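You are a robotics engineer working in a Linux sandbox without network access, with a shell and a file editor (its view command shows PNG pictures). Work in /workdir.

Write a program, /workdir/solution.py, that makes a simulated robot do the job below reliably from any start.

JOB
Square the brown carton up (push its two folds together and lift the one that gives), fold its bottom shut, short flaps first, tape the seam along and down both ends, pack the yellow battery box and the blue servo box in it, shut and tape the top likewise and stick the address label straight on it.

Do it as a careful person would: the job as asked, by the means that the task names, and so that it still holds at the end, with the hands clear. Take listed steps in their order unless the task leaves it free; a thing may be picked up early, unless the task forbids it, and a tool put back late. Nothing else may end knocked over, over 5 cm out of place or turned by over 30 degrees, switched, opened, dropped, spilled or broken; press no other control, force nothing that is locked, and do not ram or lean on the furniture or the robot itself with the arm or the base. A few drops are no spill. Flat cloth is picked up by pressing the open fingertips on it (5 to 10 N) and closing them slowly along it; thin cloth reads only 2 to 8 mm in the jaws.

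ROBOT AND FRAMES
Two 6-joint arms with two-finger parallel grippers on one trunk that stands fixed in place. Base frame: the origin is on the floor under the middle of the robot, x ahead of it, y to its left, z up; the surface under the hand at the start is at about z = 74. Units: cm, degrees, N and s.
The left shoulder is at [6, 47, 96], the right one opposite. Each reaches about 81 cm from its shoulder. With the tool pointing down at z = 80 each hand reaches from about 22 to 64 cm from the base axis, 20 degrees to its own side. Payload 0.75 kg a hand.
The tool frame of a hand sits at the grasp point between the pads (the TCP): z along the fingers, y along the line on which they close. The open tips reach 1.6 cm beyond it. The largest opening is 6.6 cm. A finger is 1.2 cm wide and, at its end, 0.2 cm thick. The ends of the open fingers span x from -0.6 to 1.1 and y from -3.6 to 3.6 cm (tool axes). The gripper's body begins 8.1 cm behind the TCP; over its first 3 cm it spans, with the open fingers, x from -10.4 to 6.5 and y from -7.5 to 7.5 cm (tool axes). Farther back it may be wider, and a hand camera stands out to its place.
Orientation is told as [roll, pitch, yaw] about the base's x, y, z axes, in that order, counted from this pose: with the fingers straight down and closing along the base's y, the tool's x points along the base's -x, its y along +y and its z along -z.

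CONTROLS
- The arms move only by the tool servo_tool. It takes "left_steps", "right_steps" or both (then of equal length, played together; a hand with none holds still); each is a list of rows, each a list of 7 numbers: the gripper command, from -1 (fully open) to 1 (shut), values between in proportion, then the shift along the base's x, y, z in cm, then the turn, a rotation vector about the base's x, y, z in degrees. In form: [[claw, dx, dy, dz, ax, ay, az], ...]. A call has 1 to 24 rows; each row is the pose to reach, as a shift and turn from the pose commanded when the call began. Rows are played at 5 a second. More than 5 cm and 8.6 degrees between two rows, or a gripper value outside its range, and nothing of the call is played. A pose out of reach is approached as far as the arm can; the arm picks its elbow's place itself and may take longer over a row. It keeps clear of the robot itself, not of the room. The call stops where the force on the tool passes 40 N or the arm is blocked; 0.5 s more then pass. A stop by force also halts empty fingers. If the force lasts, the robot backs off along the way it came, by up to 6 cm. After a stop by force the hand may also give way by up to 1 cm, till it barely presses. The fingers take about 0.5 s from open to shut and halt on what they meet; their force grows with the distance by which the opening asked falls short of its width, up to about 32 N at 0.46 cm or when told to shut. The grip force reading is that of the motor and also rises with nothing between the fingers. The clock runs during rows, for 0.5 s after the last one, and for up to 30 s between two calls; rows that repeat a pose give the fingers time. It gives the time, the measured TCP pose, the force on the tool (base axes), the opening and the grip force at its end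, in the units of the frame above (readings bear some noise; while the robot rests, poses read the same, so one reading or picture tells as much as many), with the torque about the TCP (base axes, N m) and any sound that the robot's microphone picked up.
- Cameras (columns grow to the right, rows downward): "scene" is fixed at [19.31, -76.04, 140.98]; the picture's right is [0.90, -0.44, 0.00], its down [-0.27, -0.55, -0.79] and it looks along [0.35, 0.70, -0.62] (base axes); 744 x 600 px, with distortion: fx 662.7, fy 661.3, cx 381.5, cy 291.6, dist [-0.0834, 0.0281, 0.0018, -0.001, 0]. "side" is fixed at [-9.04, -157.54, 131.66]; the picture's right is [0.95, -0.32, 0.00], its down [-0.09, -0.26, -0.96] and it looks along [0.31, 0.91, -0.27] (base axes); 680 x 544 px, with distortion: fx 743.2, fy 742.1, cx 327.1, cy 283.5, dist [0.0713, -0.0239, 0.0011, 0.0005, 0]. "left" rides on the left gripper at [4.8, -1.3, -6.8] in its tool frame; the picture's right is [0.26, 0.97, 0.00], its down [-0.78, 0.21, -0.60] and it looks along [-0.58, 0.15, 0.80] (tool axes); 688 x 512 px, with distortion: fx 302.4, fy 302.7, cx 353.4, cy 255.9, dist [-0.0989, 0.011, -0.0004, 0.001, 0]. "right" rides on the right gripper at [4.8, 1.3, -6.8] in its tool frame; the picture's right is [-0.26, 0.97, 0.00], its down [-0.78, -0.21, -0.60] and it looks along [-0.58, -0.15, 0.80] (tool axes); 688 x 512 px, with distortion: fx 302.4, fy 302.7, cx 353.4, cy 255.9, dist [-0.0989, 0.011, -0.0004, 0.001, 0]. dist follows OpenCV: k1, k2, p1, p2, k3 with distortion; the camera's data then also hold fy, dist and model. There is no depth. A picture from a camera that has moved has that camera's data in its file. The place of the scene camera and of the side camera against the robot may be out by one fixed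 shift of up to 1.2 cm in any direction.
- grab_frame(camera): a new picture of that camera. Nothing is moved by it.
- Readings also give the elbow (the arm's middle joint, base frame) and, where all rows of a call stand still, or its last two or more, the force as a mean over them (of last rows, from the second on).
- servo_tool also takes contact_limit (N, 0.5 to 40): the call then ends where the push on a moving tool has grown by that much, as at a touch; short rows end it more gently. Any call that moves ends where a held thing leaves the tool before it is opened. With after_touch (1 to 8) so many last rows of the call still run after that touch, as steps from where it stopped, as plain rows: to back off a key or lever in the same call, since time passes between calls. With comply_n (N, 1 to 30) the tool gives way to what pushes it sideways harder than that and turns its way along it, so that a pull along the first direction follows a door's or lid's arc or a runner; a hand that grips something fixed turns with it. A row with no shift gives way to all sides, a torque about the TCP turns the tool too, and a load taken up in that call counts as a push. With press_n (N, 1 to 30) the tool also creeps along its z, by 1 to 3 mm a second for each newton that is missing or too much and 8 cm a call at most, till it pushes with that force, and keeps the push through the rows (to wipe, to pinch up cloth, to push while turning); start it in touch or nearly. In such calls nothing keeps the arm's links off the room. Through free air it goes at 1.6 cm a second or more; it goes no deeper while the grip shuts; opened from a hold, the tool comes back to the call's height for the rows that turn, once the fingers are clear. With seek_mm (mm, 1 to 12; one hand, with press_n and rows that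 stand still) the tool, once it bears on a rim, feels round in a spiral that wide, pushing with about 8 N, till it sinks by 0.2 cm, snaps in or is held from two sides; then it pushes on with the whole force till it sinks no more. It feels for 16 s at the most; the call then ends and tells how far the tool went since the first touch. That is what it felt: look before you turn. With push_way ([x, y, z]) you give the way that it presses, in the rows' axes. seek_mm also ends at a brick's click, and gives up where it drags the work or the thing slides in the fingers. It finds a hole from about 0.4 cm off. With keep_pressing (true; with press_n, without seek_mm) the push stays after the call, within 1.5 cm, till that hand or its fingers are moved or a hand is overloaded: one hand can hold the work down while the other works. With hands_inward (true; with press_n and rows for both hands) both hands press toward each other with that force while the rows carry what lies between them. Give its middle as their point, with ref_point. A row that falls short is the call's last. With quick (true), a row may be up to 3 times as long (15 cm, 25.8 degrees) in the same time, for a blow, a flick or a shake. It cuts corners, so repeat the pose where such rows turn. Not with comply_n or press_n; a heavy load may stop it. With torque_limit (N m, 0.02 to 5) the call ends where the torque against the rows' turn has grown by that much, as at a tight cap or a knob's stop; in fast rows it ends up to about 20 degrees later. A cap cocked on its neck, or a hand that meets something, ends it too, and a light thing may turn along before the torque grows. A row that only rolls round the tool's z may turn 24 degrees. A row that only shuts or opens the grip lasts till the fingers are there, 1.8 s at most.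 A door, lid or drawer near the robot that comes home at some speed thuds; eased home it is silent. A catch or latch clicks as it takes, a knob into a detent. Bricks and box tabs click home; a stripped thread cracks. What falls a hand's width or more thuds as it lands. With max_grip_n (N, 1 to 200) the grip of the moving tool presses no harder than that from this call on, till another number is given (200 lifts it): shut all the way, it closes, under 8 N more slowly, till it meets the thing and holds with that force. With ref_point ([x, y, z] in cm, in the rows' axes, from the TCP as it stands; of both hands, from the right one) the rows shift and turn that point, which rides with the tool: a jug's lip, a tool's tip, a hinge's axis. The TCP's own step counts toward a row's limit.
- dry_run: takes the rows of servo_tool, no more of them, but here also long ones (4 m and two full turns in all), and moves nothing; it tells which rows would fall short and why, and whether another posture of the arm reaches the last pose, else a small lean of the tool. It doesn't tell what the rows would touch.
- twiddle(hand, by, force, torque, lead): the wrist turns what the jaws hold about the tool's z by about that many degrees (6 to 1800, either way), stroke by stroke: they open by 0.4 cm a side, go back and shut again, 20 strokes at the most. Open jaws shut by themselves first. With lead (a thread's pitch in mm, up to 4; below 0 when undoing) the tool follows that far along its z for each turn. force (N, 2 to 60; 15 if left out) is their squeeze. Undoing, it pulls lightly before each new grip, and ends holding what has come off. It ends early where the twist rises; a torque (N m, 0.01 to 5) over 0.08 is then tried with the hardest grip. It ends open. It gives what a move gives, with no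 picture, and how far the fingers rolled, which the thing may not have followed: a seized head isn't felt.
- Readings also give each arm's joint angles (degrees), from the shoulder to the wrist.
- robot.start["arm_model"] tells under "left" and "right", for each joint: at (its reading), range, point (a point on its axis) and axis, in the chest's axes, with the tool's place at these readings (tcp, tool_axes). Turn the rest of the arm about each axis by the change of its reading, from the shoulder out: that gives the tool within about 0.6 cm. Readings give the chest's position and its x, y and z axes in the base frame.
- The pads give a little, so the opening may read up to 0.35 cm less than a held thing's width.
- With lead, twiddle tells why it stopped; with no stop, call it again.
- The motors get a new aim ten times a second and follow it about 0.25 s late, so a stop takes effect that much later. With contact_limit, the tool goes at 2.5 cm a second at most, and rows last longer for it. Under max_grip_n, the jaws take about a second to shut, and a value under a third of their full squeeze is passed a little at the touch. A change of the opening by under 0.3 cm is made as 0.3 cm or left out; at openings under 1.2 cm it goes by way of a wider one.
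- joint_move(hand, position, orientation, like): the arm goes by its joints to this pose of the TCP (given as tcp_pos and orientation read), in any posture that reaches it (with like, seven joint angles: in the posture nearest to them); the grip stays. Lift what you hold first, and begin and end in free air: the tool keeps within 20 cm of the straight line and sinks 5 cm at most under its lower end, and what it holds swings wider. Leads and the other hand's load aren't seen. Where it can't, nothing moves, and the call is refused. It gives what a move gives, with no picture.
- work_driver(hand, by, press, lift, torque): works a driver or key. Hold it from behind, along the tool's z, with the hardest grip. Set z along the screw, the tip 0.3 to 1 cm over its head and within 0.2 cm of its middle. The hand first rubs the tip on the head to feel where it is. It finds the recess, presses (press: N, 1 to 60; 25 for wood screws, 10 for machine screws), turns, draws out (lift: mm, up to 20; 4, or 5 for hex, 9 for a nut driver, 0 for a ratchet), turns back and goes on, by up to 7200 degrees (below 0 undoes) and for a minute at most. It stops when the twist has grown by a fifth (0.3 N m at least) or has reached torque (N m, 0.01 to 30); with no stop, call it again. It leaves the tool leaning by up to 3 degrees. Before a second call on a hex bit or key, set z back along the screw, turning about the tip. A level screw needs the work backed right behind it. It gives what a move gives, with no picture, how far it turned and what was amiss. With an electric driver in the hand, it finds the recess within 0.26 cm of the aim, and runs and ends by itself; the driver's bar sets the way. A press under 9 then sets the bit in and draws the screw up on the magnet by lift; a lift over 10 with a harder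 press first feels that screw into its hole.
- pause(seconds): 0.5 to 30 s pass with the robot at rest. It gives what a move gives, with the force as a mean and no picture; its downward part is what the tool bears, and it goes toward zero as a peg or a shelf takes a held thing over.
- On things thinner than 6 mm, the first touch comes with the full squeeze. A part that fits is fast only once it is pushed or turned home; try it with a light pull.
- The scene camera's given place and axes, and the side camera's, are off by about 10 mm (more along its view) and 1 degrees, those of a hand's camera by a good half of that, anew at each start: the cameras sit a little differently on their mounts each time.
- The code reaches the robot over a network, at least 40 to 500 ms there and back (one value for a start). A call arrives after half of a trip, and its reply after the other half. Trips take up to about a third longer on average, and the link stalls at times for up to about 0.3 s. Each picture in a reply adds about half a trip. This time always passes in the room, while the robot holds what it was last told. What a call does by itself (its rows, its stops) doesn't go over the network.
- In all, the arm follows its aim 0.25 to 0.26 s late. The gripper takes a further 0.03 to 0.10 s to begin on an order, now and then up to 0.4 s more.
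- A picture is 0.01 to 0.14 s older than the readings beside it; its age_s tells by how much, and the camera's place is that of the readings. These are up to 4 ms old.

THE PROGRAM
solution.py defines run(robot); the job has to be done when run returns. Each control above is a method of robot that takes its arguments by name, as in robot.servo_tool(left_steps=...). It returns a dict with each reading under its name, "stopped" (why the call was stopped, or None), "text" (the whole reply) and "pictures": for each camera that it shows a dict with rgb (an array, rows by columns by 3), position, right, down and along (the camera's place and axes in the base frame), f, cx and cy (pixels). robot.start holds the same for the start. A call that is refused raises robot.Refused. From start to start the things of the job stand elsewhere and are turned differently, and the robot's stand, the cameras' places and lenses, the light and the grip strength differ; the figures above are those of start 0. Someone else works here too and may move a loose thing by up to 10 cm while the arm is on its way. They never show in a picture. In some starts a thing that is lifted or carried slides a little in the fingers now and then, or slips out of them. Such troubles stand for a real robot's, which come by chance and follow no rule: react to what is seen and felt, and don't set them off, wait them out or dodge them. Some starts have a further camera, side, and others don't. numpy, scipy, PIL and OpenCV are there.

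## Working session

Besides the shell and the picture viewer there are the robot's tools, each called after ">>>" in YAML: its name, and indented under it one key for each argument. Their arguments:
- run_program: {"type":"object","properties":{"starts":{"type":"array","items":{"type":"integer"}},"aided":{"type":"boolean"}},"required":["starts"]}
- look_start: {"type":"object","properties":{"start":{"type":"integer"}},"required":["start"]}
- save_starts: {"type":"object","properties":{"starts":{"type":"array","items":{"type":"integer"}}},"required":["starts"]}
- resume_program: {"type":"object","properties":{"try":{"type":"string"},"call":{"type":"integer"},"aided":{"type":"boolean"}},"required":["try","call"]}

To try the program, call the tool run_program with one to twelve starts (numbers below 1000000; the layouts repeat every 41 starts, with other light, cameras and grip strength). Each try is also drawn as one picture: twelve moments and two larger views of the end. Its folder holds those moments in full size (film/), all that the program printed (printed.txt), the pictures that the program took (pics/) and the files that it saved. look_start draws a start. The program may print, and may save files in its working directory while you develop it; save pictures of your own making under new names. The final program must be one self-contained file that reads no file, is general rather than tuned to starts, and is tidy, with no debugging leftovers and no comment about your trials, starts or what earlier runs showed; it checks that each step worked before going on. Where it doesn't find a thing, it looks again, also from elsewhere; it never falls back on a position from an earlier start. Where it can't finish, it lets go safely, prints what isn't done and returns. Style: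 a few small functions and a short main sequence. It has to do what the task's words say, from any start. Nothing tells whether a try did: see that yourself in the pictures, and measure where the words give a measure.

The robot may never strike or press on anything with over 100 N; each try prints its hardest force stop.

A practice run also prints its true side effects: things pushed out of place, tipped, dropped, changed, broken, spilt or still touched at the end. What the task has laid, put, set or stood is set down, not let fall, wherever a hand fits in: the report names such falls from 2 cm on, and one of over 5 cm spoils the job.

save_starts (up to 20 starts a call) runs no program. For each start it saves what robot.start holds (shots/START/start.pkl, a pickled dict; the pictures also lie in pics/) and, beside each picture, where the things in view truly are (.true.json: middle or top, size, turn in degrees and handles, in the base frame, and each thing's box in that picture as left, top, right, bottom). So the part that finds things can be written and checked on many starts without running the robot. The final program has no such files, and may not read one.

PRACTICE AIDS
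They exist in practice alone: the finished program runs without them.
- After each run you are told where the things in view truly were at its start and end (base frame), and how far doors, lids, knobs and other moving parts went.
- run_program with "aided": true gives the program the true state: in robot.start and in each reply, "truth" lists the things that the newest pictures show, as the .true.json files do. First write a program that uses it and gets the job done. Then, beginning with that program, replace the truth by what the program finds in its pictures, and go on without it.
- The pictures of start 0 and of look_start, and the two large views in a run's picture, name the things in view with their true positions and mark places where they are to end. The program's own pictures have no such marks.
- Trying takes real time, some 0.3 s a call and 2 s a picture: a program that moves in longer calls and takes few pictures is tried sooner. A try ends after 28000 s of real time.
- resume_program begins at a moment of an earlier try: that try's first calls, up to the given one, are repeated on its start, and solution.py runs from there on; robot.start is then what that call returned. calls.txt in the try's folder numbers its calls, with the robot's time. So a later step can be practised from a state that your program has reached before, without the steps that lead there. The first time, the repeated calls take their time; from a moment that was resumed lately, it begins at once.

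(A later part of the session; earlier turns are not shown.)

```bash
cd /workdir && ls && cmp solution.py final/solution_v3.py && echo same && cat src/f_square.py
```

```text
b.sh
ba.py
ba2.py
ba3.py
cam.py
chk.py
crop.py
dev.py
e.py
e_flip.py
e_flip2.py
e_leg.py
e_leg2.py
e_tip.py
e_tip2.py
ed1.py
ed2.py
ed3.py
ed4.py
ed5.py
final
final.py
fit.py
gun.py
k2.py
k3.py
kin.py
l.sh
lay.py
lay2.py
legs.py
lib.py
m.sh
mock.py
mont.py
o.py
off.py
old
pick_survey.py
pics
probe.pk
probe.py
rep.py
runs
s.py
seq.py
shots
solution.py
src
start0
summ.py
t.py
t10.py
t11.py
t12.py
t13.py
t14.py
t15.py
t16.py
t17.py
t2.py
t3.py
t4.py
t5.py
t6.py
t7.py
t8.py
t9.py
tp.py
v
same


# ---------------------------------------------------------------- squaring the carton up

MOUTH = HEIGHT / 2 + FLAP       # from the carton's middle to the ends of its long flaps


def feeder_corners(bot, pose):
    """Where the corners of the label and its feeder are, seen from a pose."""
    return Frame(pose).local(placed(FEEDER[:2], bot.places['label'][None]).reshape(-1, 3))[:, :2]


def feeder_gap(bot, poses):
    """How far the label and its feeder keep from the far side and the left end of the flat carton at each pose."""
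    return np.array([(feeder_corners(bot, pose) * [-1, 1] - (LENGTH / 2, MOUTH)).max(1).min() for pose in poses])


def opening_place(bot):
    """Where both hands work well on the flat carton."""
    for shift in np.arange(0, 1.01, 0.05):
        pose = np.array([38.5, -8, -60]) + shift * np.array([-3.6, -9, 3 + 16 * shift])
        if feeder_gap(bot, [pose])[0] > 2.7:
            break
    return pose


def see_lying(bot):
    """Looks at the lying carton and notes its corner angle. Gives its frame and the angle of its nearest flap."""
    guess, corner = Frame(bot.places['carton']), bot.corner
    make_way(bot, bot.R)
    views = look(bot, bot.R, guess.at(7 * cos(corner), 0, 7 * sin(corner)), 30 + 4 * sin(corner),
                 0.2 * guess.v - (0.6 + corner / 130) * guess.u - UP, 0.6 * guess.v - UP)
    shapes = sorted(((2, 0), (2, -25), (10, -25), (30, -25), (55, -25), (82, -25)), key=lambda s: abs(s[0] - corner))
    for reach, likely in ((2, shapes[:2]), (5, shapes)):
        fits = [fit(views, lying_carton, (*guess.pose, a, flap), (reach, reach, 2 * reach, 2 + a / 12, 2 - flap / 3),
                    1500 * reach) for a, flap in likely]
        print('   fits', *[f'{x} {s:.2f}' for x, s in fits])  #DEV
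        x, score = max(fits, key=lambda f: f[1])
        tr(bot, 'seen')  #DEV
        if score > 0.7 - reach / 50:
            bot.places['carton'], bot.corner = x[:3], x[3]
            return Frame(x[:3]), x[4]
    carton, bot.corner = locate(bot, 'carton'), 2
    return carton, 0


def drag_carton(bot, carton, goal):
    """Two fingertips draw the flat carton over the table and turn it, keeping it off the feeder."""
    arm, t = bot.R, np.linspace(0, 1, 37)[:, None]
    stir = 360 * t * np.ceil(abs(goal[2] - carton.pose[2]) / 27)        # it follows a turn only while it slides
    circles = 2 * (cos(stir) - 1) * heading(35) + 2 * sin(stir) * heading(125)
    paths = [carton.pose + t * (goal - carton.pose) + circles - k * sin(180 * t) * [0.5, 1, 0] for k in range(7)]
    path = max(paths, key=lambda poses: min(feeder_gap(bot, poses[6:]).min(), 1.5))
    stops = [(Frame(pose).at(12, 0, 0.2), turn(UP, pose[2] + 90) @ DOWN) for pose in path]
    p, R = stops[0]
    make_way(bot, arm)
    bot.travel({arm: (p + 12 * UP, R, OPEN)})
    bot.reach({arm: [(p + 2.5 * UP,)]})
    bot.check(bot.move(arm, p, step=0.7))
    peek(bot, 'pressed')  #DEV
    bot.check(bot.go({arm: stops}, step=1, sweep=3))
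    peek(bot, 'dragged')  #DEV
    bot.check(bot.move(arm, arm.aim + 4 * UP, step=1, free=True))
    bot.places['carton'] = goal


def blade(way, dip):
    """Tool axes with the fingers pointing that way and dipped below the level, one finger under the other."""
    return tool(cos(dip) * way - sin(dip) * UP, -UP)


def hold_flat(bot, carton):
    """The left fingertips press the lying carton on the table, as near to its middle as they reach."""
    arm = bot.L
    u = next((u for u in (2, 1, 0, -1) if arm.slack(carton.at(u, -2, 1.3), arm.aim_R) > 9), -2)
    bot.reach({arm: [(point(arm.aim, TABLE + 9),), (carton.at(u, -2, 6), None, SHUT), (carton.at(u, -2, 4.4),)]})
    bot.check(bot.move(arm, carton.at(u, -2, 0.8), step=0.6))
    bot.bear(arm, 17 - u)


def lift_flap(bot, carton):
    """A right fingertip gets under the upper layer's near flap and bends it up."""
    arm, R = bot.R, blade(carton.v, 40)
    middle = R @ [0, -2, 0]         # from the lower fingertip to between the fingers
    middle = middle + bot.feel(arm, carton.at(12.5, -MOUTH - 0.75, 0.1) + middle)

    def at_edge(angle, lead):
        edge = carton.at(12.5, -HEIGHT / 2 - FLAP * cos(angle), 0.75 + FLAP * sin(angle))
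        return edge + R @ [0, -lead, 0.75] + middle,

    bot.check(bot.go({arm: [(carton.at(12.5, -MOUTH - 0.45, 0.5) + middle,), at_edge(0, 0.25)]}, step=0.3))
    peek(bot, 'at edge')  #DEV
    bot.check(bot.go({arm: [at_edge(a, 1.1) for a in range(5, 56, 5)]}, step=0.5))
    peek(bot, 'flap 55')  #DEV
    bot.check(bot.go({arm: [at_edge(a, 0) for a in (45, 30, 15)] + [(carton.at(13, -13.7, 2.5) + middle,)]}, step=1))
    peek(bot, 'flap off')  #DEV


def lift_fold(bot, carton):
    """A left fingertip gets under the left fold, swings it up and lets it down again."""
    arm, R = bot.L, bot.L.aim_R

    def under(angle, radius):
        return carton.at(LENGTH / 2 - radius * cos(angle), -3, radius * sin(angle)) + middle,

    middle = R @ [0, -OPEN / 2 - 0.3, 0]
    bot.check(bot.move(arm, under(0, 21.8)[0] + 4 * UP, R, OPEN, free=True))
    middle = middle + bot.feel(arm, *under(0, 21.8))
    bot.reach({arm: [under(0.7, 21.4)]}, step=0.3)
    peek(bot, 'ready')  #DEV
    bot.check(bot.go({arm: [under(0.8, 19.6), under(3, 18.9)]}, step=0.4))
    peek(bot, 'under')  #DEV
    bot.check(bot.go({arm: [under(a, 18.9) for a in range(5, 36, 5)]}, step=0.8))
    peek(bot, 'lifted')  #DEV
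    bot.check(bot.go({arm: [under(a, 19) for a in range(30, 0, -5)] + [under(3, 23)]}, step=1.2))
    peek(bot, 'lowered')  #DEV


def prise_open(bot, carton):
    """Lifts the left fold while the lower layer is pinned down, so that the walls keep a little apart."""
    L, R = bot.arms
    bot.travel({R: (carton.at(12.5, -12, 8), blade(carton.v, 40) @ FLIP, 4)}, like=np.array([30, 0, 160, 0, -40, 90]))
    bot.travel({L: (carton.at(-2, -2, 13), blade(heading(-89), 47), SHUT)})
    hold_flat(bot, carton)
    carton = confirm(bot, R, flat_carton, carton)
    lift_flap(bot, carton)
    pin = carton.at(18.5, -9.3, 0.4)
    bot.reach({R: [(pin - 3.7 * carton.v + 1.1 * UP, None, SHUT)]}, step=0.8)
    bot.check(bot.move(R, pin + 0.9 * UP, step=0.6))
    peek(bot, 'in')  #DEV
    bot.check(bot.move(L, L.aim + 5 * UP, free=True))
    bot.sink(R, pin, 1, 0.25)       # lightly, or the fingertip digs in
    peek(bot, 'pinned')  #DEV
    if R.p[2] > pin[2] + 0.6:
        raise Trouble('the upper flap has not come up')
    lift_fold(bot, carton)
    bot.check(bot.go({R: [(pin + 1.1 * UP,), (pin - 4.4 * carton.v + 2.4 * UP,)]}, step=0.6, free=True))
    peek(bot, 'out')  #DEV
    rise(bot, L, R)
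    bot.corner = 9


def right_fold(carton, angle, u, up):
    """A point near the outer edge of the right fold when the carton's corners have this angle."""
    return carton.at(LENGTH / 2 + WIDTH * cos(angle) + u, -0.5, CARD + WIDTH * sin(angle) + up)


def meet_folds(bot, carton, p, R):
    """The left fingertips come to the left fold, and the right hand to this pose. Gives the left hand's way out."""
    left = slant(heading(-87), 42)
    stop = carton.at(-LENGTH / 2 - 0.3, -0.5, extent(left, SHUT, -UP) + 0.2)
    bot.travel({bot.L: (stop - 3 * carton.u + 13 * UP, left, SHUT), bot.R: (point(p, max(p[2] + 6, 86)), R, OPEN)})
    bot.reach({bot.L: [(stop - 2 * carton.u + UP,), (stop - 1.2 * carton.u,)], bot.R: [(p + 2 * UP,), (p,)]}, step=1.2)
    bot.check(bot.move(bot.L, stop, step=0.4))
    return {bot.L: [(stop - 2 * carton.u + 3 * Y + 2.5 * UP,), (stop - 5 * carton.u + 9 * Y + 15 * UP,)]}


def push_folds(bot, carton, corner):
    """Pushes the folds together and lifts the right one, which gives: on past square, as the walls spring back."""
    def behind(angle, push, press):
        lean = np.interp(angle, (15, 60, 95, 125), (12, 0, -25, -41))
        R, depth = turn(carton.v, lean) @ upright, min(0.9, angle / 10)
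        edge = right_fold(carton, angle, CARD + depth * sin(18 - lean) - push, -depth * cos(18 - lean) - press)
        return edge - R @ FINGER[int(R[:, 0] @ carton.u < 0)], R

    def pushing(angles):
        return {bot.R: [behind(a, np.interp(a, (10, 40, 80, 95), (1.6, 1.1, 0.9, 0.5)),
                               np.interp(a, (10, 30), (0, 0.6))) for a in angles if a > corner]}

    upright = bot.R.easier(carton.at(15, 0, 8), tool(-UP, carton.v))
    away, lags = meet_folds(bot, carton, *behind(corner, -1.5, 0)), []
    for push in np.arange(0.6, 3.1, 0.2):       # till the carton lies against the left hand
        bot.check(bot.move(bot.R, *behind(corner, push, 0), step=0.4))
        lags.append((bot.R.p - bot.R.aim) @ carton.u)
        if lags[-1] > min(lags) + 0.3:
            break
    else:
        raise Trouble('the hands do not get hold of the folds')
    print('   closing', np.array(lags), 'extra', push - 1.5)  #DEV
    carton = Frame(carton.pose - max(push - 1.5, 0) * carton.u)
    peek(bot, 'closed in')  #DEV
    bot.check(bot.go(pushing((15, *range(20, 91, 10), 97)), step=0.6))
    peek(bot, 'at 97')  #DEV
    bot.check(bot.go(away))
    peek(bot, 'L away')  #DEV
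    bot.check(bot.go(pushing((105, 115, 125, 130, 135, 135)), step=0.5))
    peek(bot, 'at 135')  #DEV
    bot.check(bot.go({bot.R: [behind(a, 0, np.interp(a, (80, 130), (-2.5, 0))) for a in range(130, 79, -10)]}, step=1))
    peek(bot, 'back')  #DEV
    rise(bot, *bot.arms, height=96)
    bot.corner = 85


def square_up(bot):
    """Gives what see_lying gives, once the carton is square."""
    for _ in range(9):
        (carton, flap), goal = see_lying(bot), opening_place(bot)
        off = np.max(np.abs(carton.pose - goal - 0.5 * X) / (1.5, 1.7, 4.5))
        if bot.corner > 66:
            return carton, flap
        if bot.corner > 15 or (bot.corner > 5 and off < 2.5):
            push_folds(bot, carton, bot.corner)
        elif off < 1 and feeder_gap(bot, [carton.pose])[0] > 1.5:
            prise_open(bot, carton)
        else:
            drag_carton(bot, carton, goal)
        ck(bot, 'mid')  #DEV
    raise Trouble('the carton does not open')
```

```bash
cd /workdir; cat e.py; cat b.sh
```

```text
def run(robot):
    main(robot, last=14, tries=4)
#!/bin/bash
cd /workdir; cat src/[a-y]_*.py src/z_dev.py "$@" > solution.py; python3 -c "import solution"
```

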